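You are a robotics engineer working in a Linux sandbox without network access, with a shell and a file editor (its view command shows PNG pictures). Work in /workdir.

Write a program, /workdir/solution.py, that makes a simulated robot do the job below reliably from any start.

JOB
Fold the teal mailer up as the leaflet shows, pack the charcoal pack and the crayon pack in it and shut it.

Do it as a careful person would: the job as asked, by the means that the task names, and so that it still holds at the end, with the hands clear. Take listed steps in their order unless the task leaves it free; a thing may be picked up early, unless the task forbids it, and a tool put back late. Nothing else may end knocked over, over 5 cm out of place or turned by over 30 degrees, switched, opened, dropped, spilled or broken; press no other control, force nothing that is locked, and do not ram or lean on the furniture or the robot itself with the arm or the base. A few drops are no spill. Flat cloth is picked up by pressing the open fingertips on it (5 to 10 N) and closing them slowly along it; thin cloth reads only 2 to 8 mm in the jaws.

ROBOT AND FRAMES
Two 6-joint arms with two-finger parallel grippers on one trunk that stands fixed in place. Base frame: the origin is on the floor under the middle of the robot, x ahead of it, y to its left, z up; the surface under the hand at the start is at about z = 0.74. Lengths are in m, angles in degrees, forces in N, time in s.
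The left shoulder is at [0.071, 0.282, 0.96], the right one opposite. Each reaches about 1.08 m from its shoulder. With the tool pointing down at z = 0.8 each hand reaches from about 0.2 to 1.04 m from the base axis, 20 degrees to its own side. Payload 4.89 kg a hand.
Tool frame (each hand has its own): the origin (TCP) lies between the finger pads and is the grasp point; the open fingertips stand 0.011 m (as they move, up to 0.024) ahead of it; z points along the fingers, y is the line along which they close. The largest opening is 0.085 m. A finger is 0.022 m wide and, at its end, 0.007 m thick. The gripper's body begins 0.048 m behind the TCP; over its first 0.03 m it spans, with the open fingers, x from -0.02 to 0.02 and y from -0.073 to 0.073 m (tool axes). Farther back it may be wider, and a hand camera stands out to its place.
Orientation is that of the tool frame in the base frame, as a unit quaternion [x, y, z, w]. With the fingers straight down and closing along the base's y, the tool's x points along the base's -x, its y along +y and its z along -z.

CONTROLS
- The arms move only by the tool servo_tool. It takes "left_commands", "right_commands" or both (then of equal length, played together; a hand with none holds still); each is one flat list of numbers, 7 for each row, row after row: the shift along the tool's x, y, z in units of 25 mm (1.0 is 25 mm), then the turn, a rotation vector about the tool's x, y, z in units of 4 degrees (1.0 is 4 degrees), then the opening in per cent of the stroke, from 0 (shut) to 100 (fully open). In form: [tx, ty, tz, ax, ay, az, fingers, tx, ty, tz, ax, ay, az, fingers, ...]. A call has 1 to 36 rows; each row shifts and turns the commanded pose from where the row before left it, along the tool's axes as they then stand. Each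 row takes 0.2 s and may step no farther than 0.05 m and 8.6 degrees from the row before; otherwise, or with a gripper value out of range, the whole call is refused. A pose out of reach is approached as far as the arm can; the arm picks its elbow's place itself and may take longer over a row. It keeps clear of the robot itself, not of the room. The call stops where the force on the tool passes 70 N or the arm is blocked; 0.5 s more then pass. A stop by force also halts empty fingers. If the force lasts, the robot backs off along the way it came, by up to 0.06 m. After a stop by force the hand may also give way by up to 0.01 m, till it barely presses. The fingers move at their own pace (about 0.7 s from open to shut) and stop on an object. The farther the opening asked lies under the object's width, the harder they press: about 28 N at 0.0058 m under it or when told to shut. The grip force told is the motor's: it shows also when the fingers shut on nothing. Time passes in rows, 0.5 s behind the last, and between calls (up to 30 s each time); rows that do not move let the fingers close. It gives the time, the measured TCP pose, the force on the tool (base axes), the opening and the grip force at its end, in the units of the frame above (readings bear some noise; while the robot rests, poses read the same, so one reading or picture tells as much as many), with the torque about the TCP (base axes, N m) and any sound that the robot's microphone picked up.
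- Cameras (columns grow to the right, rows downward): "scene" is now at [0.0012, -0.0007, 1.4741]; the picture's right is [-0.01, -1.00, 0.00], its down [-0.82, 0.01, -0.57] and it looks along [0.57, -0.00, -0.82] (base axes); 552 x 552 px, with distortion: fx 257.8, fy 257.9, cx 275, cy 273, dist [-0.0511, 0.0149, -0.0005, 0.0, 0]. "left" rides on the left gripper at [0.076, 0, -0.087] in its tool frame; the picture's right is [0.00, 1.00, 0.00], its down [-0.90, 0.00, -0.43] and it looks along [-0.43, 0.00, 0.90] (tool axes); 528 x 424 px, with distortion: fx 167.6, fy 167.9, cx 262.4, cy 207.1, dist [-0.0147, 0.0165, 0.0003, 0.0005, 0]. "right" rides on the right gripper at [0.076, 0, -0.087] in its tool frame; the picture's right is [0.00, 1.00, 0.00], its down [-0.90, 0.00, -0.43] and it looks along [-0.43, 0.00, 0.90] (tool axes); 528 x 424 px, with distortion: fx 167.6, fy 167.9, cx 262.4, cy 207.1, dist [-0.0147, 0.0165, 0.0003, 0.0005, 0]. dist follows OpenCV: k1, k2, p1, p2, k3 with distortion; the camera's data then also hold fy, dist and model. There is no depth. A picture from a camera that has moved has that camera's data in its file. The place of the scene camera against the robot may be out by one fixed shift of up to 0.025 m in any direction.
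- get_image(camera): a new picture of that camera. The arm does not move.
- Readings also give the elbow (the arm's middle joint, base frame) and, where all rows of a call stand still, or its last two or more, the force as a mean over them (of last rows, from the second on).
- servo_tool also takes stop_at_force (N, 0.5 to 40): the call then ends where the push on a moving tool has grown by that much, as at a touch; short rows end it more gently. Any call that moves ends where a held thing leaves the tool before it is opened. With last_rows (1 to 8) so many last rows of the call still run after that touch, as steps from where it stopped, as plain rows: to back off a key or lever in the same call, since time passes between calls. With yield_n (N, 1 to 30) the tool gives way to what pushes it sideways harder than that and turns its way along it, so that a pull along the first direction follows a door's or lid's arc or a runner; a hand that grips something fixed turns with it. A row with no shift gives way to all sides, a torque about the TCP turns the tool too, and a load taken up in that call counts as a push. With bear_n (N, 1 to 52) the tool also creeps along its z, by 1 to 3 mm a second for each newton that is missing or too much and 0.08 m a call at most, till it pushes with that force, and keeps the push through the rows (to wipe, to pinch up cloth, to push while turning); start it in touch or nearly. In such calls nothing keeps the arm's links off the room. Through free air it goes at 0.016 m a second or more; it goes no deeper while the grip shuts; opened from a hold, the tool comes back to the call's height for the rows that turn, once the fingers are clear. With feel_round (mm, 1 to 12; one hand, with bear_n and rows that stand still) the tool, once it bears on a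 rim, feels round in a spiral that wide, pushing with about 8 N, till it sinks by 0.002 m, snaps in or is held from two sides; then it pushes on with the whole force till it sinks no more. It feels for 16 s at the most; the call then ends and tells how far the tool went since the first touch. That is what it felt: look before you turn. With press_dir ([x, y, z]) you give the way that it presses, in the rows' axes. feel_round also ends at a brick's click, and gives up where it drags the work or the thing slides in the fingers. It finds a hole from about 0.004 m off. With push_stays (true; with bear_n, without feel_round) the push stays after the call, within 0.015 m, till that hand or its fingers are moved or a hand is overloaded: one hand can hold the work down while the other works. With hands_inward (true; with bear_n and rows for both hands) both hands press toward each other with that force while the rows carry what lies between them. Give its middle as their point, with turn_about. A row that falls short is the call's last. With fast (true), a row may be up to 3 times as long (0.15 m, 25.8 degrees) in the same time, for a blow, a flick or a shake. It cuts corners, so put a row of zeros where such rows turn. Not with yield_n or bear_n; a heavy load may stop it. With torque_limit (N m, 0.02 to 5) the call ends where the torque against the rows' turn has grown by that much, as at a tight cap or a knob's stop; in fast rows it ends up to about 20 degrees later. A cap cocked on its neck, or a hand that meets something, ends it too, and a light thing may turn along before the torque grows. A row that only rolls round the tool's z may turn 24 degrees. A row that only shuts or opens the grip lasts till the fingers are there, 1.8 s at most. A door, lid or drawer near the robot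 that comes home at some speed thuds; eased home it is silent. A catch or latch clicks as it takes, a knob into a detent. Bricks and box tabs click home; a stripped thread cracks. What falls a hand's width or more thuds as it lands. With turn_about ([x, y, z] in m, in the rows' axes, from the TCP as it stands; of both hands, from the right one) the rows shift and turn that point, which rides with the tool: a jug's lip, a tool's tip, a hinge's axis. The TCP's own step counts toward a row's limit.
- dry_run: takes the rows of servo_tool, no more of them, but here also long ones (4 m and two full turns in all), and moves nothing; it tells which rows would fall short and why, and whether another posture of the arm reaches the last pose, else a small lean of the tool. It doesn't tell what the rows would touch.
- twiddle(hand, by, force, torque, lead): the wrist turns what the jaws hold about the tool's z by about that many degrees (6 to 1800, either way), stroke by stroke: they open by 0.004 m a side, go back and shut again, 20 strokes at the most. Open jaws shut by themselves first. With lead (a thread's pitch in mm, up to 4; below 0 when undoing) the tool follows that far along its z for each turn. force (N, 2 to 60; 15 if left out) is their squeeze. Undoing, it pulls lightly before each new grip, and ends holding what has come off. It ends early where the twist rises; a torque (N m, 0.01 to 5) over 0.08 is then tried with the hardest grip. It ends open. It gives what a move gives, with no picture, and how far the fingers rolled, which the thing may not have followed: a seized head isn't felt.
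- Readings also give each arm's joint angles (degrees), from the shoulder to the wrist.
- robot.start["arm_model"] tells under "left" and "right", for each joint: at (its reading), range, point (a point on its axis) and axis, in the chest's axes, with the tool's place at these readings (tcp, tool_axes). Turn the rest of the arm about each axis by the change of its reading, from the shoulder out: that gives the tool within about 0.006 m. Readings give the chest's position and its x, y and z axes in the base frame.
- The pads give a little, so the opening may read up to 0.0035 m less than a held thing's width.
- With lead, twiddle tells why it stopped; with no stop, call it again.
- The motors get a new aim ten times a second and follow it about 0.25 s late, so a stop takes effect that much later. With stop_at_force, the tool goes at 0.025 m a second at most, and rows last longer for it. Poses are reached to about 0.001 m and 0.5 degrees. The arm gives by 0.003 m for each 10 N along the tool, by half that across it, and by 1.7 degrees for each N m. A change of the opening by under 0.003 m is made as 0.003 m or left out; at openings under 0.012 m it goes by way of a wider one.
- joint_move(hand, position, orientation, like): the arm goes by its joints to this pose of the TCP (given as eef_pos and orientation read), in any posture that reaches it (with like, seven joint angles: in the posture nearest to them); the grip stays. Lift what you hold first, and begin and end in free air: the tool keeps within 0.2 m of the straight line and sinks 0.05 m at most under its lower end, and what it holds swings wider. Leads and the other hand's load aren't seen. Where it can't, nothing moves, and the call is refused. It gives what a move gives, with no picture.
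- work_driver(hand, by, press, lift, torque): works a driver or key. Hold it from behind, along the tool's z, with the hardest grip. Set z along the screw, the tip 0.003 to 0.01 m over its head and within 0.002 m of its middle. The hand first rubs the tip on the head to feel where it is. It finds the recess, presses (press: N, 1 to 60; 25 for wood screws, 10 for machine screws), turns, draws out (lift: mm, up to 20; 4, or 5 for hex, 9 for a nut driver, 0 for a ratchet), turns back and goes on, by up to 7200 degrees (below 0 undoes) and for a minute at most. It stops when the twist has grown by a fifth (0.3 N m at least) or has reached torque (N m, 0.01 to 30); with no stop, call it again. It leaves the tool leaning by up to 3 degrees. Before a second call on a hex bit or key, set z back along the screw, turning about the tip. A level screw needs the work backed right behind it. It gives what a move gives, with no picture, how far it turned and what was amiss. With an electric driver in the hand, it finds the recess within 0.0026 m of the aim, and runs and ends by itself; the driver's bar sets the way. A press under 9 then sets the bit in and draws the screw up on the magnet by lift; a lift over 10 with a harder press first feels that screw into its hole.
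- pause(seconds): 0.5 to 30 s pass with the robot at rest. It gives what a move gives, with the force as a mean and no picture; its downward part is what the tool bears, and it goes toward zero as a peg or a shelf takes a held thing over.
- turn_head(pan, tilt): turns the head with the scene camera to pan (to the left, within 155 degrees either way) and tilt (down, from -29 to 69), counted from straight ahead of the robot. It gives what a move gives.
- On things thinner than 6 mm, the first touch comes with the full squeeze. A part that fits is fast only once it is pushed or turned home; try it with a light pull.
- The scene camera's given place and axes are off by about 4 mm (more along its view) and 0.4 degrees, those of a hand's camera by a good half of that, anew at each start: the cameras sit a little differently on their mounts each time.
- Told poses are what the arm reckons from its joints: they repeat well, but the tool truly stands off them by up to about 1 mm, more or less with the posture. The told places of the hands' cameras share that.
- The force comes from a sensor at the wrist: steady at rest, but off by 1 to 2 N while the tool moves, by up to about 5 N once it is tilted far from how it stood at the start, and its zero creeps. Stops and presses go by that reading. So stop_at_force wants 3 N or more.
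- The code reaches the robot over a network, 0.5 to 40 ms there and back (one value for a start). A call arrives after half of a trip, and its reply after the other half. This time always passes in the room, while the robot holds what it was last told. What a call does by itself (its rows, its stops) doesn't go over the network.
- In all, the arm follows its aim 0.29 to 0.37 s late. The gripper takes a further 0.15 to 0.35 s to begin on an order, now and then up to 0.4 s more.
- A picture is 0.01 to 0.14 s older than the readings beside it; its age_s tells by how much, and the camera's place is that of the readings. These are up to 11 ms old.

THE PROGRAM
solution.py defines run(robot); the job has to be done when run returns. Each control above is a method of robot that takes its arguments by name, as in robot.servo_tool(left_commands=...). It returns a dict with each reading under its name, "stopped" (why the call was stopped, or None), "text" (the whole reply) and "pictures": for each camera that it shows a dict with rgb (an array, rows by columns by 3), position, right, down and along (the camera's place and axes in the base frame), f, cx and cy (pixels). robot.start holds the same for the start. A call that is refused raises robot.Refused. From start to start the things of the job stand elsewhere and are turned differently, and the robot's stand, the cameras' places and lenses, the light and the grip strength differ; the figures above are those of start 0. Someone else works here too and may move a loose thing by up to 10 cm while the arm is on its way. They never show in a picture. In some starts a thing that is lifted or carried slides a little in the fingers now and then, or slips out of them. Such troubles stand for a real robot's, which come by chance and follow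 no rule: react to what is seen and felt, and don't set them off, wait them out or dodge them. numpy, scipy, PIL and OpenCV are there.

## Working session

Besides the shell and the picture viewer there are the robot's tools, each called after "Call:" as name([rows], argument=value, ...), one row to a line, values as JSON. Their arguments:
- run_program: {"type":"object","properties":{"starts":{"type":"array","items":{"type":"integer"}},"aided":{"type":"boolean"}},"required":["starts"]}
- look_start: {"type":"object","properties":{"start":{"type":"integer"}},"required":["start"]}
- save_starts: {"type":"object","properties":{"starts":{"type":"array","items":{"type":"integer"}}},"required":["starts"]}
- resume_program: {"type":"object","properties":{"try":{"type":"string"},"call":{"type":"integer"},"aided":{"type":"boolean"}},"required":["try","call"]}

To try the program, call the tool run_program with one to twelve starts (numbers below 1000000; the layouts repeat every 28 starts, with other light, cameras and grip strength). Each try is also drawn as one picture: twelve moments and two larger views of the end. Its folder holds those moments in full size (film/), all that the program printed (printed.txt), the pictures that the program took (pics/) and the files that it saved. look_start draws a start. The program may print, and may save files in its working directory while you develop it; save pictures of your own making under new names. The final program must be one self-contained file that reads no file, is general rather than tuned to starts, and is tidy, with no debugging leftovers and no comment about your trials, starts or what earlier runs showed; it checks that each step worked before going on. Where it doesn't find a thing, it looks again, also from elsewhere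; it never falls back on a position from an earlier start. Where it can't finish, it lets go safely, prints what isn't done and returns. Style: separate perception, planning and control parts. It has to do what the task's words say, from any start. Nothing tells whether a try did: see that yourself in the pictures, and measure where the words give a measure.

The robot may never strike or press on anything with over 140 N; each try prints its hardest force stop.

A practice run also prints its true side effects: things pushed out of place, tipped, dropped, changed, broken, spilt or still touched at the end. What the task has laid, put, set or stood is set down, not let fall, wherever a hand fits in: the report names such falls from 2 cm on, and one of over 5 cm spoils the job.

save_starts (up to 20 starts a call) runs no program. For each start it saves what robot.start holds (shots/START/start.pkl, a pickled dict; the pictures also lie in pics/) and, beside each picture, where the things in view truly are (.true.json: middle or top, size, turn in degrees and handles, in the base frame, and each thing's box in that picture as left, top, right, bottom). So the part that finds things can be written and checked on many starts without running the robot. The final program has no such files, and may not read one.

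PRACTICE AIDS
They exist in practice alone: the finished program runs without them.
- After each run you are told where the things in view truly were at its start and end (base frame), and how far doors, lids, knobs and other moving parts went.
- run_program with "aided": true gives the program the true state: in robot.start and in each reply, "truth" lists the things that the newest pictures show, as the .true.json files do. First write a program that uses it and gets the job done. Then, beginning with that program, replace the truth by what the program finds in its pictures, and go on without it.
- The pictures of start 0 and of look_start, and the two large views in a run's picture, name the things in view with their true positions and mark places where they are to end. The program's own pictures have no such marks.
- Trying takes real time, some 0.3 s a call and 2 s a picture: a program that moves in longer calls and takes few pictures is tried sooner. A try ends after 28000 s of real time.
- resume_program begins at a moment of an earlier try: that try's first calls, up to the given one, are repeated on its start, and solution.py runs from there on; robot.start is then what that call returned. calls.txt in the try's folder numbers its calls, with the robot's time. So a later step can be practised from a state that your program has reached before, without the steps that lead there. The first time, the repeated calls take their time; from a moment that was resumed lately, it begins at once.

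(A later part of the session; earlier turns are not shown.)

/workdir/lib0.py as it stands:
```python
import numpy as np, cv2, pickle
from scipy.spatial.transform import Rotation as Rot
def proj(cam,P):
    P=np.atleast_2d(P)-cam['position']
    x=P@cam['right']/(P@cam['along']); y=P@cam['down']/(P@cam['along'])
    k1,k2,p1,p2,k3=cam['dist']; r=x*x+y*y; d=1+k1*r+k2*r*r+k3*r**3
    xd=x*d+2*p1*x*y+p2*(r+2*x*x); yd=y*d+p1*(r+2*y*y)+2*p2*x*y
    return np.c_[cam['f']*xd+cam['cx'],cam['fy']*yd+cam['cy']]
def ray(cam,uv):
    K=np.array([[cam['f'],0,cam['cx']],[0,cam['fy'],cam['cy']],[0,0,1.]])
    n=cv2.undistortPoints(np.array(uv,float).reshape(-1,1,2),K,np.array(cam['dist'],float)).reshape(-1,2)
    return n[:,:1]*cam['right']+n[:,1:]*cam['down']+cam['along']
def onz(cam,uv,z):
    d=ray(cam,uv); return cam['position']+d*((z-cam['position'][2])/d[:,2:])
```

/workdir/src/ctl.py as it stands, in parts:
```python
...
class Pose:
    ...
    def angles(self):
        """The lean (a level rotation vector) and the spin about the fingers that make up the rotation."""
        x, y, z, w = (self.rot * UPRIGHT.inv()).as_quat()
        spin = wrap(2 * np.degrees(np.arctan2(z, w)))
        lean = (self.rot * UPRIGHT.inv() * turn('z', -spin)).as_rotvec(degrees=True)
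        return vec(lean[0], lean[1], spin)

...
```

Call:
resume_program(try="040_start0", call=156, aided=true)

```text
start 0: the program ran to its end; ended at 361 s after 11 calls; force stops 0; side effects: none; picture: runs/046_start0/film.png
truly, at the start (base frame, m): teal mailer middle [0.58, -0.016, 0.741], turned -84.0 degrees; charcoal pack middle [0.652, 0.329, 0.748], turned 64.0 degrees; teal mailer inside top [0.584, -0.016, 0.743], turned -84.0 degrees; crayon pack middle [0.484, -0.329, 0.748], turned 147.0 degrees; teal mailer right inner wall middle [0.602, -0.219, 0.741], turned to 0.0 degrees (shut 90.0, open 0.0); teal mailer right wall top middle [0.598, -0.185, 0.741], turned to 0.0 degrees (shut 90.0, open 0.0); teal mailer right front ear middle [0.51, -0.148, 0.741], turned to -0.0 degrees (shut 90.0, open 0.0); teal mailer right outer wall middle [0.595, -0.15, 0.741], turned to -0.0 degrees (shut 90.0, open 0.0); teal mailer left inner wall middle [0.559, 0.187, 0.741], turned to 0.0 degrees (shut 90.0, open 0.0); teal mailer left lid wing middle [0.737, 0.116, 0.741], turned to 0.0 degrees (shut 90.0, open 0.0); teal mailer left back ear middle [0.651, 0.116, 0.741], turned to 0.0 degrees (shut 90.0, open 0.0); teal mailer left wall top middle [0.563, 0.153, 0.741], turned to 0.0 degrees (shut 90.0, open 0.0); teal mailer right back ear middle [0.677, -0.13, 0.741], turned to 0.0 degrees (shut 90.0, open 0.0); teal mailer left outer wall middle [0.566, 0.118, 0.741], turned to -0.0 degrees (shut 90.0, open 0.0); teal mailer front wall middle [0.496, -0.025, 0.741], turned to 0.0 degrees (shut 90.0, open 0.0); teal mailer right lid wing middle [0.761, -0.113, 0.741], turned to 0.0 degrees (shut 90.0, open 0.0)
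truly, at the end (base frame, m): teal mailer middle [0.545, 0.002, 0.741], turned -91.0 degrees; charcoal pack middle [0.652, 0.329, 0.748], turned 64.0 degrees; teal mailer inside top [0.549, 0.002, 0.743], turned -91.0 degrees; crayon pack middle [0.484, -0.329, 0.748], turned 147.0 degrees; teal mailer tuck flap middle [0.623, 0.001, 0.916], turned to 75.6 degrees (shut 90.0, open 0.0); teal mailer lid middle [0.621, 0.001, 0.851], turned to -27.3 degrees (shut 90.0, open 0.0); teal mailer right lid wing middle [0.599, -0.09, 0.862], turned to 91.1 degrees (shut 90.0, open 0.0); teal mailer left lid wing middle [0.602, 0.092, 0.862], turned to 92.7 degrees (shut 90.0, open 0.0); teal mailer right wall top middle [0.543, -0.098, 0.804], turned to 91.0 degrees (shut 90.0, open 0.0); teal mailer back wall middle [0.598, 0.002, 0.773], turned to 90.7 degrees (shut 90.0, open 0.0); teal mailer left wall top middle [0.546, 0.103, 0.805], turned to 90.2 degrees (shut 90.0, open 0.0); teal mailer right inner wall middle [0.543, -0.094, 0.773], turned to 88.4 degrees (shut 90.0, open 0.0); teal mailer right outer wall middle [0.543, -0.101, 0.773], turned to 89.6 degrees (shut 90.0, open 0.0); teal mailer front wall middle [0.49, 0.003, 0.773], turned to 89.6 degrees (shut 90.0, open 0.0); teal mailer left inner wall middle [0.546, 0.099, 0.774], turned to 89.1 degrees (shut 90.0, open 0.0); teal mailer left outer wall middle [0.546, 0.106, 0.773], turned to 89.6 degrees (shut 90.0, open 0.0)
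truly, parts that move: teal mailer right inner wall turns from 90 (shut) to 0 (open) degrees: 0 at the start, 0 to 88.4 on the way, 88.4 at the end; teal mailer right wall top turns from 90 (shut) to 0 (open) degrees: 0 at the start, 0 to 91 on the way, 91 at the end; teal mailer right front ear turns from 90 (shut) to 0 (open) degrees: -0 at the start, -0 to 89.5 on the way, 89.5 at the end; teal mailer right outer wall turns from 90 (shut) to 0 (open) degrees: -0 at the start, -0 to 89.6 on the way, 89.6 at the end; teal mailer left inner wall turns from 90 (shut) to 0 (open) degrees: 0 at the start, 0 to 89.1 on the way, 89.1 at the end; teal mailer left lid wing turns from 90 (shut) to 0 (open) degrees: 0 at the start, 0 to 92.7 on the way, 92.7 at the end; teal mailer left back ear turns from 90 (shut) to 0 (open) degrees: 0 at the start, 0 to 89.5 on the way, 89.5 at the end; teal mailer left wall top turns from 90 (shut) to 0 (open) degrees: 0 at the start, 0 to 90.2 on the way, 90.2 at the end
```

```bash
cd /workdir; python3 - <<'EOF'
import pickle,cv2,numpy as np
A=pickle.load(open('runs/046_start0/shots.pkl','rb'))
c=lambda s,x:cv2.resize(s['pic']['rgb'][20:260,x:x+280],None,fx=2.7,fy=2.7,interpolation=cv2.INTER_CUBIC)
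M=np.vstack([np.hstack([c(A[0],220),c(A[1],240)]),np.hstack([c(A[2],30),c(A[3],130)])])
cv2.imwrite('v/a.png',M[...,::-1])
EOF
```

```text
(no output)
```

View /workdir/v/a.png

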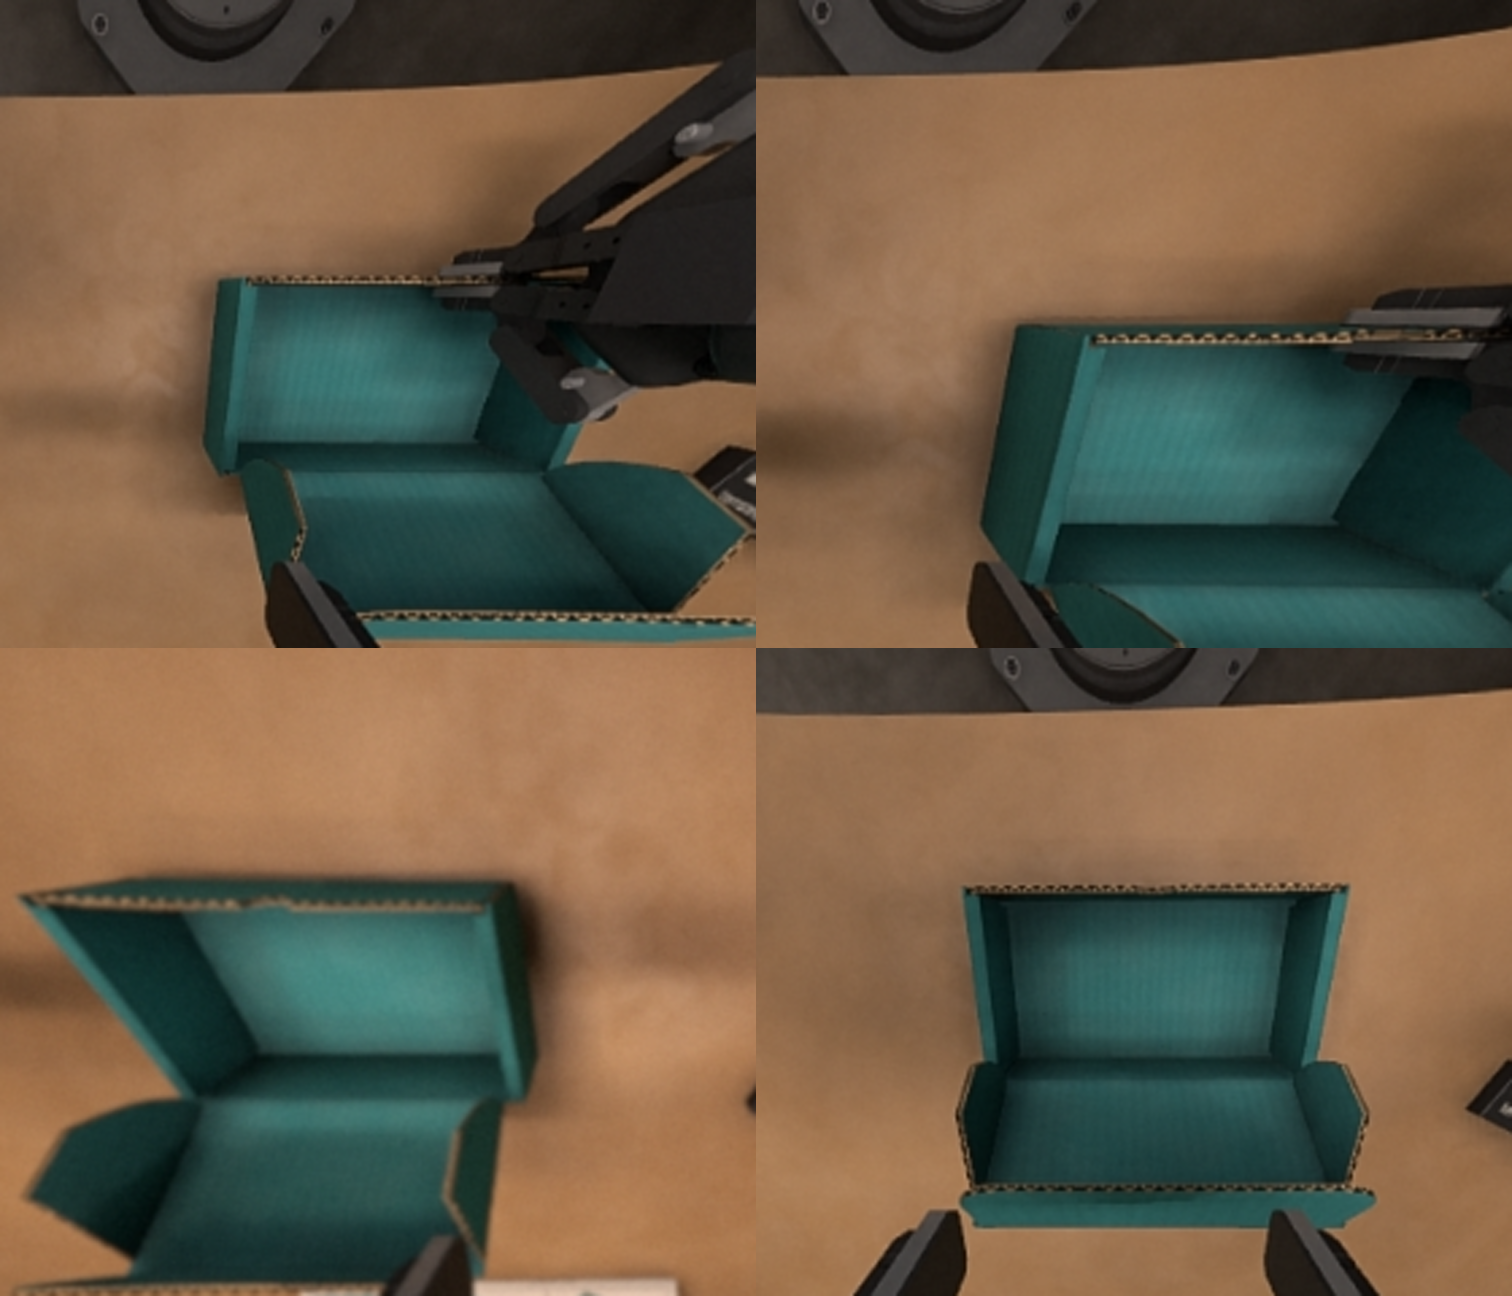

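```bash
cd /workdir; python3 - <<'EOF'
import pickle,json,numpy as np,glob,cv2
from lib0 import *
np.set_printoptions(precision=2,suppress=True,linewidth=200)
rows={k:[] for k in ('teal','wood','black','orange','finger')}; models=set(); D=[]
for n in range(32):
    s=pickle.load(open(f'shots/{n}/start.pkl','rb')); T={}
    for f in glob.glob(f'shots/{n}/pics/*.true.json'):
        j=json.load(open(f))
        for t in (j if isinstance(j,list) else j.get('things',[])): T[t['name']]=t
    for cam,c in s['pictures'].items():
        models.add(c['model']); D.append([cam!='scene',c['f'],*c['dist'][:2],c['dist'][4]])
        im=c['rgb'].astype(float); H,W=im.shape[:2]
        def at(name,pts,z):
            t=T.get(name)
            if not t: return
            P=Rot.from_euler('z',t['yaw'],degrees=True).apply(np.c_[pts,np.zeros(len(pts))])+[*t['centre'][:2],z]
            if ((P-c['position'])@c['along']/np.linalg.norm(P-c['position'],axis=1)).min()<.55: return
            uv=proj(c,P).round().astype(int); ok=(uv>=0).all(1)&(uv[:,0]<W)&(uv[:,1]<(H if cam=='scene' else 215))
            if ok.mean()>.8: return np.median(im[uv[ok,1],uv[ok,0]],0)
        g=lambda a,b:np.array([(x,y) for x in np.linspace(-a,a,7) for y in np.linspace(-b,b,5)])
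        for k,v in (('teal',at('teal mailer',g(.1,.08),.743)),('wood',at('teal mailer',np.vstack([g(.015,.02)+[s_*.2,.12] for s_ in (1,-1)]),.74)),('black',at('charcoal pack',g(.04,.012),.757) if cam!='scene' else None),('orange',at('crayon pack',g(.03,.015),.757) if cam!='scene' else None),('finger',np.median(im[360:400,230:300].reshape(-1,3),0) if cam!='scene' else None)):
            if v is not None: rows[k].append([*v,(v[1]+1)/(v[0]+1),(v[2]+1)/(v[0]+1),(v[2]+1)/(v[1]+1)])
for k,v in rows.items(): print(k,len(v),'R G B G/R B/R B/G'); print(np.percentile(v,[3,15,50,85,97],axis=0))
D=np.array(D); print(models); [print(D[D[:,0]==k].min(0),D[D[:,0]==k].max(0)) for k in (0,1)]
EOF
```

```text
teal 59 R G B G/R B/R B/G
[[ 53.96  99.48  86.7    1.68   1.47   0.86]
 [ 58.4  108.7   97.7    1.76   1.55   0.88]
 [ 67.   124.   111.     1.82   1.67   0.91]
 [ 76.   136.3  123.3    1.89   1.76   0.94]
 [ 84.52 152.34 142.82   1.93   1.84   0.97]]
wood 37 R G B G/R B/R B/G
[[116.2   82.86  54.24   0.67   0.42   0.62]
 [137.2   97.8   61.9    0.7    0.44   0.62]
 [147.   105.5   69.     0.72   0.47   0.65]
 [166.4  119.6   77.8    0.74   0.5    0.67]
 [185.26 136.36  90.56   0.75   0.51   0.7 ]]
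black 14 R G B G/R B/R B/G
[[ 31.    28.39  23.     0.79   0.63   0.78]
 [ 40.5   31.85  26.8    0.81   0.7    0.8 ]
 [ 63.    50.    43.     0.9    0.77   0.86]
 [ 82.25  76.85  71.5    0.94   0.88   0.94]
 [146.87 127.77 113.33   0.95   0.89   0.97]]
orange 19 R G B G/R B/R B/G
[[163.16  84.    26.86   0.5    0.15   0.29]
 [168.4   89.1   34.4    0.51   0.18   0.36]
 [199.   106.    44.     0.54   0.24   0.46]
 [216.3  134.3   78.5    0.63   0.4    0.64]
 [232.76 145.6  105.74   0.7    0.52   0.75]]
finger 64 R G B G/R B/R B/G
[[14.   12.89 11.    0.86  0.76  0.86]
 [16.   16.   15.    0.93  0.85  0.92]
 [21.   21.   20.    1.    0.96  0.96]
 [32.55 31.55 31.1   1.04  1.05  1.04]
 [39.22 38.33 38.22  1.06  1.12  1.07]]
{'radial'}
[  0.   218.8   -0.05   0.01   0.  ] [  0.   304.5   -0.05   0.01   0.  ]
[  1.   167.6   -0.01   0.02   0.  ] [  1.   167.6   -0.01   0.02   0.  ]
```

```bash
cd /workdir; mkdir -p fin; cat > fin/0_head.py <<'EOF'
"""Folds a die-cut mailer, packs the charcoal pack and the crayon pack in it, and shuts it.

Lengths are in mm and angles in degrees. The mailer's frame lies on the table under the middle of its
floor, with X toward its right wall, Y toward its lid and Z up. A crease reads 0 when the card lies flat
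and 90 when it is folded.
"""
import re

import cv2
import numpy as np
from scipy.spatial.transform import Rotation as Rot

HANDS = ('left', 'right')
SIDE = {'left': -1, 'right': 1}
OTHER = {'left': 'right', 'right': 'left'}
TABLE_TOP = 740.0
SQUARE = -90.0  # the yaw of a mailer whose front wall faces the robot

EOF
cat > fin/1_geometry.py <<'EOF'

# ================================================================= geometry

def vec(*values):
    return np.array(values, float)


def unit(vectors):
    return vectors / np.linalg.norm(vectors, axis=-1, keepdims=True)


def turn(axis, degrees):
    return Rot.from_euler(axis, degrees, degrees=True)


def sind(degrees):
    return np.sin(np.radians(degrees))


def cosd(degrees):
    return np.cos(np.radians(degrees))


def wrap(degrees, period=360):
    return (degrees + period / 2) % period - period / 2


UP = vec(0, 0, 1)


class Frame:
    """A level frame on the table top: its origin in the base frame and its yaw."""

    def __init__(self, origin, yaw):
        self.origin, self.yaw = vec(origin[0], origin[1], TABLE_TOP), float(yaw)
        self.rot = turn('z', self.yaw)

    def out(self, points):
        return self.rot.apply(points) + self.origin

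    def into(self, points):
        return self.rot.inv().apply(np.asarray(points, float) - self.origin)

    def gap(self, other, radius=100):
        """Roughly the farthest that a point within the radius lies from its place in the other frame."""
        return np.linalg.norm(self.origin - other.origin) + radius * np.radians(abs(wrap(self.yaw - other.yaw)))

EOF
cat > fin/2_model.py <<'EOF'

# ========================================================== the things' shapes

CARD = 3.0
PACKS = {'charcoal pack': vec(130, 45, 17), 'crayon pack': vec(90, 52, 17)}


class Panel:
    """A convex panel of the flat blank, hung on its parent by the crease between its first two corners."""

    def __init__(self, parent, outline):
        self.parent = parent
        self.outline = np.array(outline, float)
        along = unit(np.roll(self.outline, -1, 0) - self.outline)
        self.outward = np.c_[along[:, 1], -along[:, 0]]
        self.outward *= np.sign((self.outline[0] - self.outline.mean(0)) @ self.outward[0])
        self.hinge = vec(*self.outline[0], CARD / 2)
        self.axis = np.cross(vec(*-self.outward[0], 0), UP)

    def finish(self, children):
        """Tells the creases from the cut edges, and lays out the bounding planes and points along the edges."""
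        ends = np.roll(self.outline, -1, 0)
        hinges = [child.outline[:2] for child in children] + ([self.outline[:2]] if self.parent else [])
        crease = np.array([any(np.abs((hinge - corner) @ normal).max() < 0.1 for hinge in hinges)
                           for corner, normal in zip(self.outline, self.outward)])
        bend = 1.0 * crease
        self.normals = np.vstack([np.c_[self.outward, np.zeros(len(ends))], UP, -UP])
        self.limits = np.r_[(self.outline * self.outward).sum(1) + bend, CARD, 0]
        self.teal = np.r_[crease, True, True]
        rim = []
        for a, b, shift in zip(self.outline, ends, self.outward * bend[:, None]):
            count = int(np.linalg.norm(b - a) / 8)
            rim += [(*(a + (b - a) * (k + 1) / (count + 1) + shift), z, *unit(b - a), 0)
                    for k in range(count) for z in (0, CARD)]
        self.rim, self.tangents = np.hsplit(np.array(rim), 2)


def mailer_panels():
    def both_ways(half):
        return [(-half[0][0], half[0][1])] + half + [(-x, y) for x, y in half[:0:-1]]

    panels = {
        'floor': Panel(None, both_ways([(103.3, -54), (103.3, 54)])),
        'front wall': Panel('floor', both_ways([(100, -54), (100, -117)])),
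        'back wall': Panel('floor', both_ways([(100, 54), (100, 117)])),
        'lid': Panel('back wall', both_ways([(92, 117), (92, 221.6)])),
        'tuck': Panel('lid', both_ways([(87, 221.6), (87, 258), (81, 272), (68, 277.6)])),
    }
    ear = [(100, 57.5), (100, 115), (125, 113), (148, 99), (148, 57.5)]
    for hand in HANDS:
        for name, parent, outline in (
                ('front ear', 'front wall', [(x, -y) for x, y in ear]),
                ('back ear', 'back wall', ear),
                ('outer wall', 'floor', [(103.3, -54.5), (103.3, 54.5), (166.3, 54.5), (166.3, -54.5)]),
                ('wall top', f'{hand} outer wall', [(166.3, -54.5), (166.3, 54.5), (173, 54.5), (173, -54.5)]),
                ('inner wall', f'{hand} wall top', [(173, -51), (173, 51), (235, 49), (235, -49)]),
                ('wing', 'lid', [(92, 119), (92, 215), (146, 195), (146, 163), (135, 146), (116, 130)])):
            panels[f'{hand} {name}'] = Panel(parent, [(SIDE[hand] * x, y) for x, y in outline])
    for name, panel in panels.items():
        panel.finish([child for child in panels.values() if child.parent == name])
    return panels


PANELS = mailer_panels()
BLANK_MIDDLE, BLANK_RADIUS = vec(0, 55, 0), 260.0  # the circle round the flat blank


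class Mailer:
    """The mailer as it is taken to stand: its frame and the angle of each crease."""

    def __init__(self, frame, angles=()):
        self.frame = frame
        self.angles = {**dict.fromkeys(PANELS, 0.0), **dict(angles)}
        self.placed = {None: (frame.rot.as_matrix(), frame.origin)}
        for name, panel in PANELS.items():
            rot, shift = self.placed[panel.parent]
            fold = cv2.Rodrigues(panel.axis * np.radians(self.angles[name]))[0]
            self.placed[name] = rot @ fold, shift + rot @ (panel.hinge - fold @ panel.hinge)

    def bent(self, angles):
        return Mailer(self.frame, {**self.angles, **angles})

    def moved(self, frame):
        return Mailer(frame, self.angles)

    def out(self, name, points):
        rot, shift = self.placed[name]
        return points @ rot.T + shift

    def faces(self):
        return [self.out(name, np.c_[p.outline, np.full(len(p.outline), CARD / 2)]) for name, p in PANELS.items()]

    def cast(self, eye, targets):
        """For each ray from the eye: the number of the first panel that it meets (or -1), and whether on teal."""
        nearest, met, teal = np.full(len(targets), np.inf), np.full(len(targets), -1), np.zeros(len(targets), bool)
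        for number, (name, panel) in enumerate(PANELS.items()):
            rot, shift = self.placed[name]
            normals = panel.normals @ rot.T
            closing = normals @ (targets - eye).T + 1e-9
            depth = (panel.limits - normals @ (eye - shift))[:, None] / closing
            entries = np.where(closing < 0, depth, -np.inf)
            entry = entries.max(0)
            first = (entry > 0) & (entry < np.minimum(nearest, np.where(closing > 0, depth, np.inf).min(0)))
            nearest[first], met[first], teal[first] = entry[first], number, panel.teal[entries[:, first].argmax(0)]
        return met, teal


def hangs_on(name, crease):
    return name is not None and (name == crease or hangs_on(PANELS[name].parent, crease))


def pack_corners(name, frame, bottom=0.0):
    corners = np.array([(x, y, z) for x in (-0.5, 0.5) for y in (-0.5, 0.5) for z in (0, 1)])
    return frame.out(corners * PACKS[name] + bottom * UP)

EOF
cat > fin/3_perception.py <<'EOF'

# =============================================================== perception

class Picture:
    """One picture: where points fall in it, and which of its pixels are teal, warm (wood, cut edges) or neither."""

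    def __init__(self, camera, data, mount=np.zeros(6)):
        self.camera, self.data = camera, data
        self.remount(mount)
        red, green, blue = cv2.split(cv2.GaussianBlur(data['rgb'].astype(np.float32), (0, 0), 0.7))
        self.warmth = red - 0.5 * green
        self.teal = (green > 1.25 * red + 3) & (blue < 1.12 * green + 4)
        self.warm = (blue < 0.66 * red - 3) & (green < 0.9 * red)
        self.orange = (green < 0.62 * red) & (blue < 0.38 * red) & (red > 45)
        self.neutral = (blue > 0.62 * red - 2) & (green < 1.12 * red + 2)

    def remount(self, mount):
        """Corrects the told place of the camera by a shift (mm) and a turn (radians) in its own axes."""
        axes = np.array([self.data[key] for key in ('right', 'down', 'along')], float)
        self.eye = 1000 * np.array(self.data['position'], float) + mount[:3] @ axes
        self.axes = cv2.Rodrigues(mount[3:])[0].T @ axes

    def pixels(self, points):
        local = (points - self.eye) @ self.axes.T
        x, y = (local[..., k] / np.maximum(local[..., 2], 1e-3) for k in (0, 1))
        k1, k2, p1, p2, k3 = self.data['dist']
        r2 = np.minimum(x * x + y * y, 6.0)
        radial = 1 + r2 * (k1 + r2 * (k2 + r2 * k3))
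        column = self.data['cx'] + self.data['f'] * (x * radial + 2 * p1 * x * y + p2 * (r2 + 2 * x * x))
        row = self.data['cy'] + self.data['fy'] * (y * radial + p1 * (r2 + 2 * y * y) + 2 * p2 * x * y)
        return np.clip(np.stack([column, row], -1), -9, 9999).astype(np.float32)

    def read(self, layer, pixels):
        return cv2.remap(layer.astype(np.float32), pixels, None, cv2.INTER_LINEAR)


class Chart:
    """The table top seen from straight above, as cells; rows run along the base's x and columns along its y."""

    def __init__(self, centre=(750, 0), half=(600, 850), cell=3.0):
        self.cell = cell
        self.corner = np.array(centre[:2], float) - half
        rows, columns = np.mgrid[:int(2 * half[0] / cell) + 1, :int(2 * half[1] / cell) + 1]
        self.points = np.dstack([self.corner[0] + cell * rows, self.corner[1] + cell * columns,
                                 np.full(rows.shape, TABLE_TOP)])

    def cells(self, points):
        return ((points[..., :2] - self.corner) / self.cell)[..., ::-1]

    def of(self, picture, layer, height=0.0):
        return picture.read(layer, picture.pixels(self.points + height * UP))

    def draw(self, polygons):
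        canvas = np.zeros(self.points.shape[:2], np.uint8)
        for polygon in polygons:
            cv2.fillConvexPoly(canvas, cv2.convexHull(np.int32(16 * self.cells(polygon))), 1, shift=4)
        return canvas

    def room(self, free):
        """For each cell, how far it lies from the nearest one that is not free."""
        return self.cell * cv2.distanceTransform(np.pad(np.uint8(free), 1), cv2.DIST_L2, 5)[1:-1, 1:-1]


def on_table(eye, points):
    """Where the points appear to lie on the table top, seen from the eye."""
    return eye + (points - eye) * (eye[2] - TABLE_TOP) / np.maximum(eye[2] - points[:, 2:], 30)


def search_mailer(picture, mailer, turns, span):
    """The rough place of the mailer, within the span and among the turns, where it best covers the teal."""
    chart = Chart(mailer.frame.origin, (span + 320, span + 320), 4.0)
    evidence = chart.of(picture, picture.teal) - chart.of(picture, picture.warm)
    stencil = Chart(mailer.frame.origin, (320, 320), 4.0)
    best = (-np.inf, None)
    for by in turns:
        turned = mailer.moved(Frame(mailer.frame.origin, wrap(mailer.frame.yaw + by)))
        shape = stencil.draw([on_table(picture.eye, face) for face in turned.faces()]).astype(np.float32)
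        _, score, _, (column, row) = cv2.minMaxLoc(cv2.matchTemplate(evidence, shape, cv2.TM_CCORR))
        if score > best[0]:
            best = (score, Frame(turned.frame.origin[:2] + chart.cell * vec(row, column) - span, turned.frame.yaw))
    return mailer.moved(best[1])


class Edges:
    """The borders between teal and not teal that a mailer would show in a picture, matched with those it shows."""

    def __init__(self, picture, mailer, reach):
        owners = np.concatenate([np.full(len(p.rim), k) for k, p in enumerate(PANELS.values())])
        points = np.vstack([mailer.out(name, p.rim) for name, p in PANELS.items()])
        tangents = np.vstack([p.tangents @ mailer.placed[name][0].T for name, p in PANELS.items()])
        sides = unit(np.cross(points - picture.eye, tangents) + 1e-9)
        met, teal = mailer.cast(picture.eye, np.vstack([points - sides, points + sides]))
        met, teal = met.reshape(2, -1), teal.reshape(2, -1)
        shown = (teal[0] != teal[1]) & (met == owners).any(0)
        self.owners, self.points = owners[shown], points[shown]
        self.sides = sides[shown] * np.where(teal[0, shown], 1, -1)[:, None]
        self.pixel = np.linalg.norm(self.points - picture.eye, axis=1) / picture.data['f']
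        self._match(picture, reach)

    def _match(self, picture, reach):
        """Looks across each border, up to reach pixels to either side, for the step from teal to warm."""
        steps = np.arange(-reach - 2.5, reach + 2.6, 0.5)
        probes = picture.pixels(self.points[:, None] + self.sides[:, None] * np.outer(self.pixel, steps)[..., None])
        warmth, teal, warm = (picture.read(layer, probes) for layer in (picture.warmth, picture.teal, picture.warm))
        rise = warmth[:, 6:-2] - warmth[:, 2:-6]
        peak = (rise[:, 1:-1] >= rise[:, :-2]) & (rise[:, 1:-1] > rise[:, 2:]) & (teal[:, :-10] > 0.5)
        strong = np.where(peak & (rise[:, 1:-1] > 12), rise[:, 1:-1], 0)
        best = (strong * np.exp(-(steps[5:-5] / (1.3 * reach)) ** 2)).argmax(1)
        before, at, after = (rise[np.arange(len(best)), best + k] for k in range(3))
        self.offsets = steps[5 + best] + 0.25 * (after - before) / np.maximum(2 * at - before - after, 1e-3)
        self.matched = strong.max(1) > 0
        self.strength = np.clip(at / 35, 0, 1) * self.matched
        middle = len(steps) // 2
        self.in_view = (np.maximum(teal, warm)[:, [middle - 5, middle + 5]] > 0.5).all(1)

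    def agreement(self, crease=None):
        """How many border points, of all panels or those beyond a crease, the picture bears out and belies."""
        mine = np.array([crease is None or hangs_on(name, crease) for name in PANELS])[self.owners]
        borne = self.matched & (np.abs(self.offsets) < 2)
        return int((mine & borne).sum()), int((mine & ~borne & self.in_view).sum())


def fit_mailer(pictures, mailer, slack, mounts=None, reaches=(10, 7, 4, 3, 2.5)):
    """Moves the mailer, and bends the creases that have slack, till its borders lie on those in the pictures.

    Where mounts are given (by camera), they are corrected along with it."""
    creases, cameras, expected = list(slack), list(mounts or ()), mailer
    sigma = np.r_[40, 40, 0.4, np.radians([slack[c] for c in creases]), ([3] * 3 + [0.005] * 3) * len(cameras)]
    for reach in reaches:
        bends = np.radians([mailer.angles[c] - expected.angles[c] for c in creases])
        rows, misses = [np.diag(1 / sigma)], [-np.concatenate([np.zeros(3), bends, *(mounts[c] for c in cameras)]) / sigma]
        for picture in pictures:
            edges = Edges(picture, mailer, reach)

            def swing(axis, through):
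                return (np.cross(axis, edges.points - through) * edges.sides).sum(1)

            columns = [edges.sides[:, 0], edges.sides[:, 1], swing(UP, mailer.frame.origin)]
            for crease in creases:
                beyond = np.array([hangs_on(name, crease) for name in PANELS])[edges.owners]
                panel = PANELS[crease]
                columns.append(beyond * swing(mailer.placed[crease][0] @ panel.axis, mailer.out(crease, panel.hinge)))
            for camera in cameras:
                effects = [edges.sides @ axis for axis in picture.axes] + [swing(axis, picture.eye) for axis in picture.axes]
                columns += [-effect * (camera == picture.camera) for effect in effects]
            weights = edges.strength / np.sqrt(1 + (edges.offsets / (0.25 * reach)) ** 2)
            rows.append(np.array(columns).T * (weights / edges.pixel)[:, None])
            misses.append(edges.offsets * weights)
        step = np.linalg.lstsq(np.vstack(rows), np.concatenate(misses), rcond=None)[0]
        frame = Frame(mailer.frame.origin[:2] + step[:2], mailer.frame.yaw + np.degrees(step[2]))
        mailer = mailer.moved(frame).bent({c: mailer.angles[c] + np.degrees(d) for c, d in zip(creases, step[3:])})
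        for camera, change in zip(cameras, step[3 + len(creases):].reshape(-1, 6)):
            mounts[camera] = mounts[camera] + change
        for picture in pictures if cameras else ():
            picture.remount(mounts[picture.camera])
    return mailer


def agreement(pictures, mailer, crease=None):
    return np.sum([Edges(picture, mailer, 2.5).agreement(crease) for picture in pictures], 0)

EOF
cat > ptest.py <<'EOF'
import pickle,time,sys,glob
for f in ('0_head','1_geometry','2_model','3_perception'): exec(open(f'/workdir/fin/{f}.py').read())
np.set_printoptions(precision=1,suppress=True,linewidth=200)
def tname(n): return n.replace('teal mailer ','').replace('lid wing','wing').replace('tuck flap','tuck')
def truth_mailer(tr,angles=None):
    T={tname(t['name']):t for t in tr}; m=T['teal mailer']; c=np.array(m['centre'])*1000; yaw=m['yaw']; P=[c[:2]];Q=[(0,0)]
    for n,q in (('left outer wall',(-103.3,0)),('right outer wall',(103.3,0)),('front wall',(0,-54)),('back wall',(0,54))):
        if n in T: P.append(np.array(T[n]['pivot'][:2])*1000); Q.append(q)
    P=np.array(P);Q=np.array(Q,float)
    if len(P)>=3:
        p=(P-P.mean(0))@[1,1j]; q=(Q-Q.mean(0))@[1,1j]; y=np.degrees(np.angle((p*q.conj()).sum())); yaw=float(np.clip(yaw+wrap(y-yaw),yaw-.5,yaw+.5))
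    o=P.mean(0)-turn('z',yaw).apply([*Q.mean(0),0])[:2]
    return Mailer(Frame(o,yaw),{**(angles or {}),**{n:t['now'] for n,t in T.items() if 'now' in t}})
def err(m,t): return np.r_[t.frame.into(m.frame.origin)[:2],wrap(m.frame.yaw-t.frame.yaw)]
def overlay(p,m,z=3,crop=None):
    im=cv2.resize(p.data['rgb'],None,fx=z,fy=z,interpolation=cv2.INTER_CUBIC).copy(); e=Edges(p,m,2.5); uv=(p.pixels(e.points)+.5)*z-.5
    for q,ok,v in zip(uv,e.matched&(abs(e.offsets)<2),e.in_view): cv2.circle(im,tuple(int(round(x)) for x in q),2,(255,255,0) if ok else (255,0,0) if v else (80,80,255),-1)
    c=uv[e.in_view].mean(0).astype(int) if e.in_view.any() else (z*264,z*120); w,h=crop or (z*130,z*110); x=np.clip(c[0]-w,0,im.shape[1]-2*w); y=np.clip(c[1]-h,0,im.shape[0]-2*h)
    return im[y:y+2*h,x:x+2*w]
def save(tiles,n=2,f='/workdir/v/a.png'):
    tiles=tiles+[np.zeros_like(tiles[0])]*(-len(tiles)%n)
    cv2.imwrite(f,np.vstack([np.hstack(tiles[i:i+n]) for i in range(0,len(tiles),n)])[...,::-1])
EOF
cat > t1.py <<'EOF'
exec(open('ptest.py').read())
acc=0;wt=0
for r in ('045_start12','045_start21'):
    S=pickle.load(open(f'runs/{r}/shots.pkl','rb')); t=truth_mailer(S[1]['truth']); P=[Picture(s['cam'],s['pic']) for s in S]
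    t0=time.time(); m=search_mailer(P[0],Mailer(Frame((750,0),0)),range(0,360,6),480); print('search',err(m,t),time.time()-t0)
    m=fit_mailer(P[:1],m,{}); print('scene',err(m,t),agreement(P[:1],m),time.time()-t0)
    for p in P[1:]: k=fit_mailer([p],m,{}); print(p.camera,err(k,t),agreement([p],k))
    mounts={c:np.zeros(6) for c in ('left','right','scene')}; t0=time.time()
    k=fit_mailer(P,k,{},mounts); print('cal',err(k,t),agreement(P,k),time.time()-t0,{c:v*[1,1,1,57,57,57] for c,v in mounts.items()})
    for p in P: q=fit_mailer([p],m,{}); print(p.camera,err(q,k),agreement([p],q))
    X,Y=np.meshgrid(np.arange(-250,250,.5),np.arange(290,-130,-.5)); G=k.frame.out(np.c_[X.ravel(),Y.ravel(),np.full(X.size,3)]).reshape(*X.shape,3)
    for p in P[1:]:
        uv=p.pixels(G); w=p.read(p.teal|p.warm,uv)[...,None]; acc=acc+cv2.remap(p.data['rgb'],uv,None,cv2.INTER_CUBIC)*w; wt=wt+w
im=(acc+acc[:,::-1])/(wt+wt[:,::-1]+1e-6); im=cv2.resize(im[:,480:].astype('u1'),None,fx=1.7,fy=1.7,interpolation=cv2.INTER_CUBIC).copy()
for pn in PANELS.values():
    o=pn.outline; cv2.polylines(im,[np.int32(np.c_[(o[:,0]+10)*3.4,(290-o[:,1])*3.4]*16)],True,(255,255,255),1,cv2.LINE_AA,4)
cv2.imwrite('v/a.png',im[...,::-1])
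EOF
python3 t1.py
```

```text
search [-12.5  -4.6  -1.1] 0.1268906593322754
scene [-12.9  -3.2   0.1] [211  49] 0.1479651927947998
left [1.4 1.  0.3] [245  34]
left [ 1.8 -0.5  0.2] [292  11]
left [-1.  -1.8  0. ] [234  19]
right [-2.4 -1.4 -0.1] [251   7]
right [ 2.8 -1.7  0.1] [296   2]
right [2.8 2.1 0.1] [249  31]
cal [0.3 0.2 0.1] [1781  152] 0.1506190299987793 {'left': array([ 1. ,  0.8, -1.6, -0.2, -0.1,  0.1]), 'right': array([ 0.1,  0.6, -0.4, -0.3,  0.1,  0. ]), 'scene': array([ 5.1,  0.6, -7.9, -0.1,  0.5,  0.1])}
scene [-0.3  0.1 -0.1] [211  50]
left [-0.  -0.3  0.1] [244  34]
left [0.1 0.1 0. ] [291  13]
left [-0.8 -0.3 -0.2] [234  19]
right [-0.6  0.3 -0.1] [253   6]
right [0.8 0.1 0.1] [296   2]
right [0.3 0.1 0. ] [248  29]
search [20.  16.8  2.5] 0.22224879264831543
scene [15.5 18.5  0.5] [156 128] 0.24448704719543457
left [-0.3  0.3  0. ] [222  24]
left [-0.8 -0.4  0. ] [258  42]
left [0.1 1.5 0.2] [235   4]
right [-5.5 -3.1 -0.2] [220  19]
right [-3.9 -1.3 -0.3] [256  36]
right [-4.6 -0.7 -0.3] [221  28]
cal [-2.4 -0.4  0. ] [1584  235] 0.4176006317138672 {'left': array([ 0.8,  0.8, -4.3, -0. , -0. , -0.2]), 'right': array([-1.1, -1.8,  5.4, -0.1,  0. , -0. ]), 'scene': array([ 1.2, -5.7, -1.1,  0.7,  0.3,  0.3])}
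scene [0.2 0.2 0.2] [165  95]
left [0.7 0.1 0. ] [219  24]
left [ 0.9 -0.   0. ] [258  41]
left [1.1 0.6 0.1] [236   5]
right [-0.5 -0.2  0.1] [223   7]
right [-0.9 -0.1 -0.1] [258  34]
right [-1.8 -0.2 -0.1] [222  23]
```

View /workdir/v/a.png

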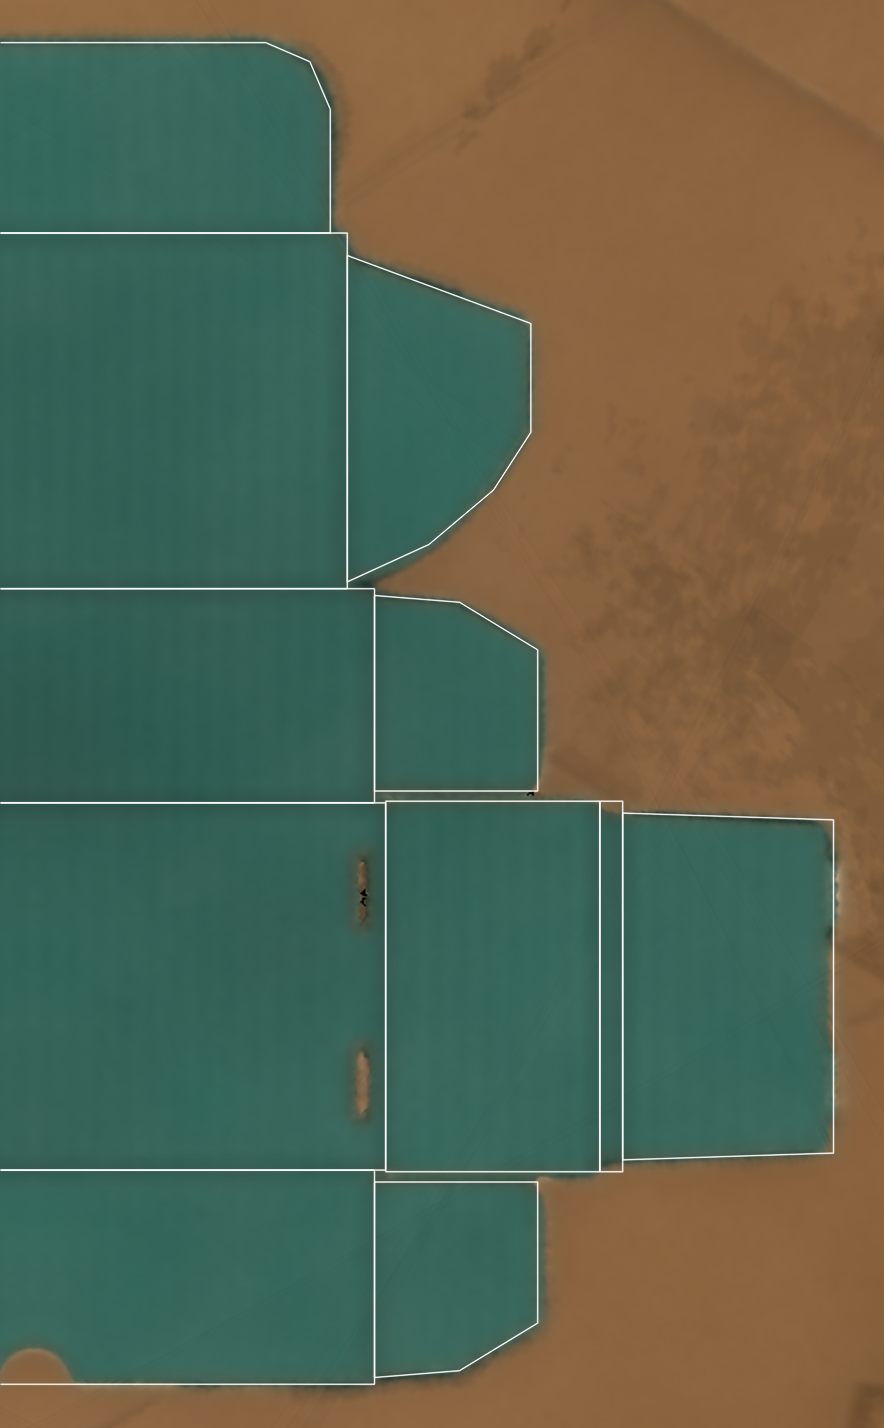

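```bash
cd /workdir; cat > t2.py <<'EOF'
exec(open('ptest.py').read())
R={}
tiles=[]
for r in ('045_start12','045_start21'):
    S=pickle.load(open(f'runs/{r}/shots.pkl','rb'))[1:]; t=truth_mailer(S[1]['truth']); P=[Picture(s['cam'],s['pic']) for s in S]
    print([s['pic']['age_s'] for s in S])
    mounts={c:np.zeros(6) for c in ('left','right')}
    k=fit_mailer(P,t,{},mounts); print(err(k,t))
    for p in P:
        mm={p.camera:mounts[p.camera].copy()}; q=fit_mailer([p],k,{},mm,reaches=(4,3,3,3,3)); e=Edges(p,q,3); L=q.frame.into(e.points)
        ok=e.matched&(e.strength>.9); print(p.camera,'rms px',np.sqrt(np.mean(e.offsets[ok]**2)).round(2),'mean',e.offsets[ok].mean().round(2),mm[p.camera]*[1,1,1,57,57,57])
        for o,l,d,px,s in zip(e.owners[ok],L[ok],e.offsets[ok],e.pixel[ok],e.sides[ok]):
            n=list(PANELS)[o]; pn=PANELS[n]; i=np.argmax(pn.outward@l[:2]-(pn.outline*pn.outward).sum(1))
            so=q.frame.rot.inv().apply(s)[:2]@pn.outward[i]
            if so>.5: R.setdefault((n.replace('left ','').replace('right ',''),tuple(np.abs(pn.outline[i]+np.roll(pn.outline,-1,0)[i])/2)),[]).append(d*px/so)
for k,v in sorted(R.items()): print(k[0],np.array(k[1]),len(v),round(np.median(v),1),round(np.std(v),1))
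EOF
python3 t2.py
```

```text
[0.029, 0.03, 0.042, 0.032, 0.033, 0.034]
[0.4 0.1 0.1]
left rms px 0.33 mean 0.03 [ 0.   0.8 -1.6 -0.2  0.   0. ]
left rms px 0.45 mean -0.06 [ 0.   0.8 -1.6 -0.  -0.  -0. ]
left rms px 0.28 mean 0.04 [-0.   0.8 -1.7 -0.  -0.1 -0. ]
right rms px 0.46 mean 0.02 [ 0.   0.4 -0.8 -0.1 -0.  -0. ]
right rms px 0.43 mean 0.01 [ 0.   0.4 -0.9 -0.1  0.   0. ]
right rms px 0.48 mean 0.05 [ 0.   0.3 -0.6 -0.3  0.1  0. ]
[0.029, 0.041, 0.047, 0.021, 0.043, 0.049]
[-2.5 -0.4 -0.1]
left rms px 0.48 mean -0.05 [-0.   1.3 -2.8 -0.  -0.1 -0.1]
left rms px 0.39 mean -0.01 [-0.   1.5 -3.1 -0.1 -0.  -0. ]
left rms px 0.42 mean -0.06 [ 0.   1.3 -2.6 -0.   0.1  0. ]
right rms px 0.47 mean 0.02 [ 0.  -1.9  4.  -0.1 -0.  -0. ]
right rms px 0.4 mean 0.06 [ 0.  -1.8  3.8  0.  -0.  -0. ]
right rms px 0.34 mean 0.09 [ 0.  -2.1  4.4 -0.   0.   0. ]
back ear [112.5 114. ] 97 0.0 0.4
back ear [124.   57.5] 6 -1.3 0.1
back ear [136.5 106. ] 99 0.5 0.6
back ear [148.   78.2] 90 1.2 0.5
front ear [112.5 114. ] 39 -0.1 0.2
front ear [124.   57.5] 6 -1.5 0.5
front ear [136.5 106. ] 39 0.4 0.3
front ear [148.   78.2] 65 1.7 0.6
front wall [  0. 117.] 220 -0.2 1.9
inner wall [204.  50.] 379 -0.2 0.5
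inner wall [235.   0.] 164 -0.9 0.6
lid [ 92.  169.3] 8 0.2 0.4
outer wall [134.8  54.5] 143 0.5 0.6
tuck [  0.  277.6] 100 -0.1 0.3
tuck [ 74.5 274.8] 10 0.2 0.2
tuck [ 84. 265.] 10 0.2 0.3
tuck [ 87.  239.8] 88 0.4 0.7
wing [104.  124.5] 78 1.4 0.6
wing [119. 205.] 98 0.1 0.3
wing [125.5 138. ] 105 0.1 0.7
wing [140.5 154.5] 56 -1.1 0.5
wing [146. 179.] 56 -0.7 0.3
```

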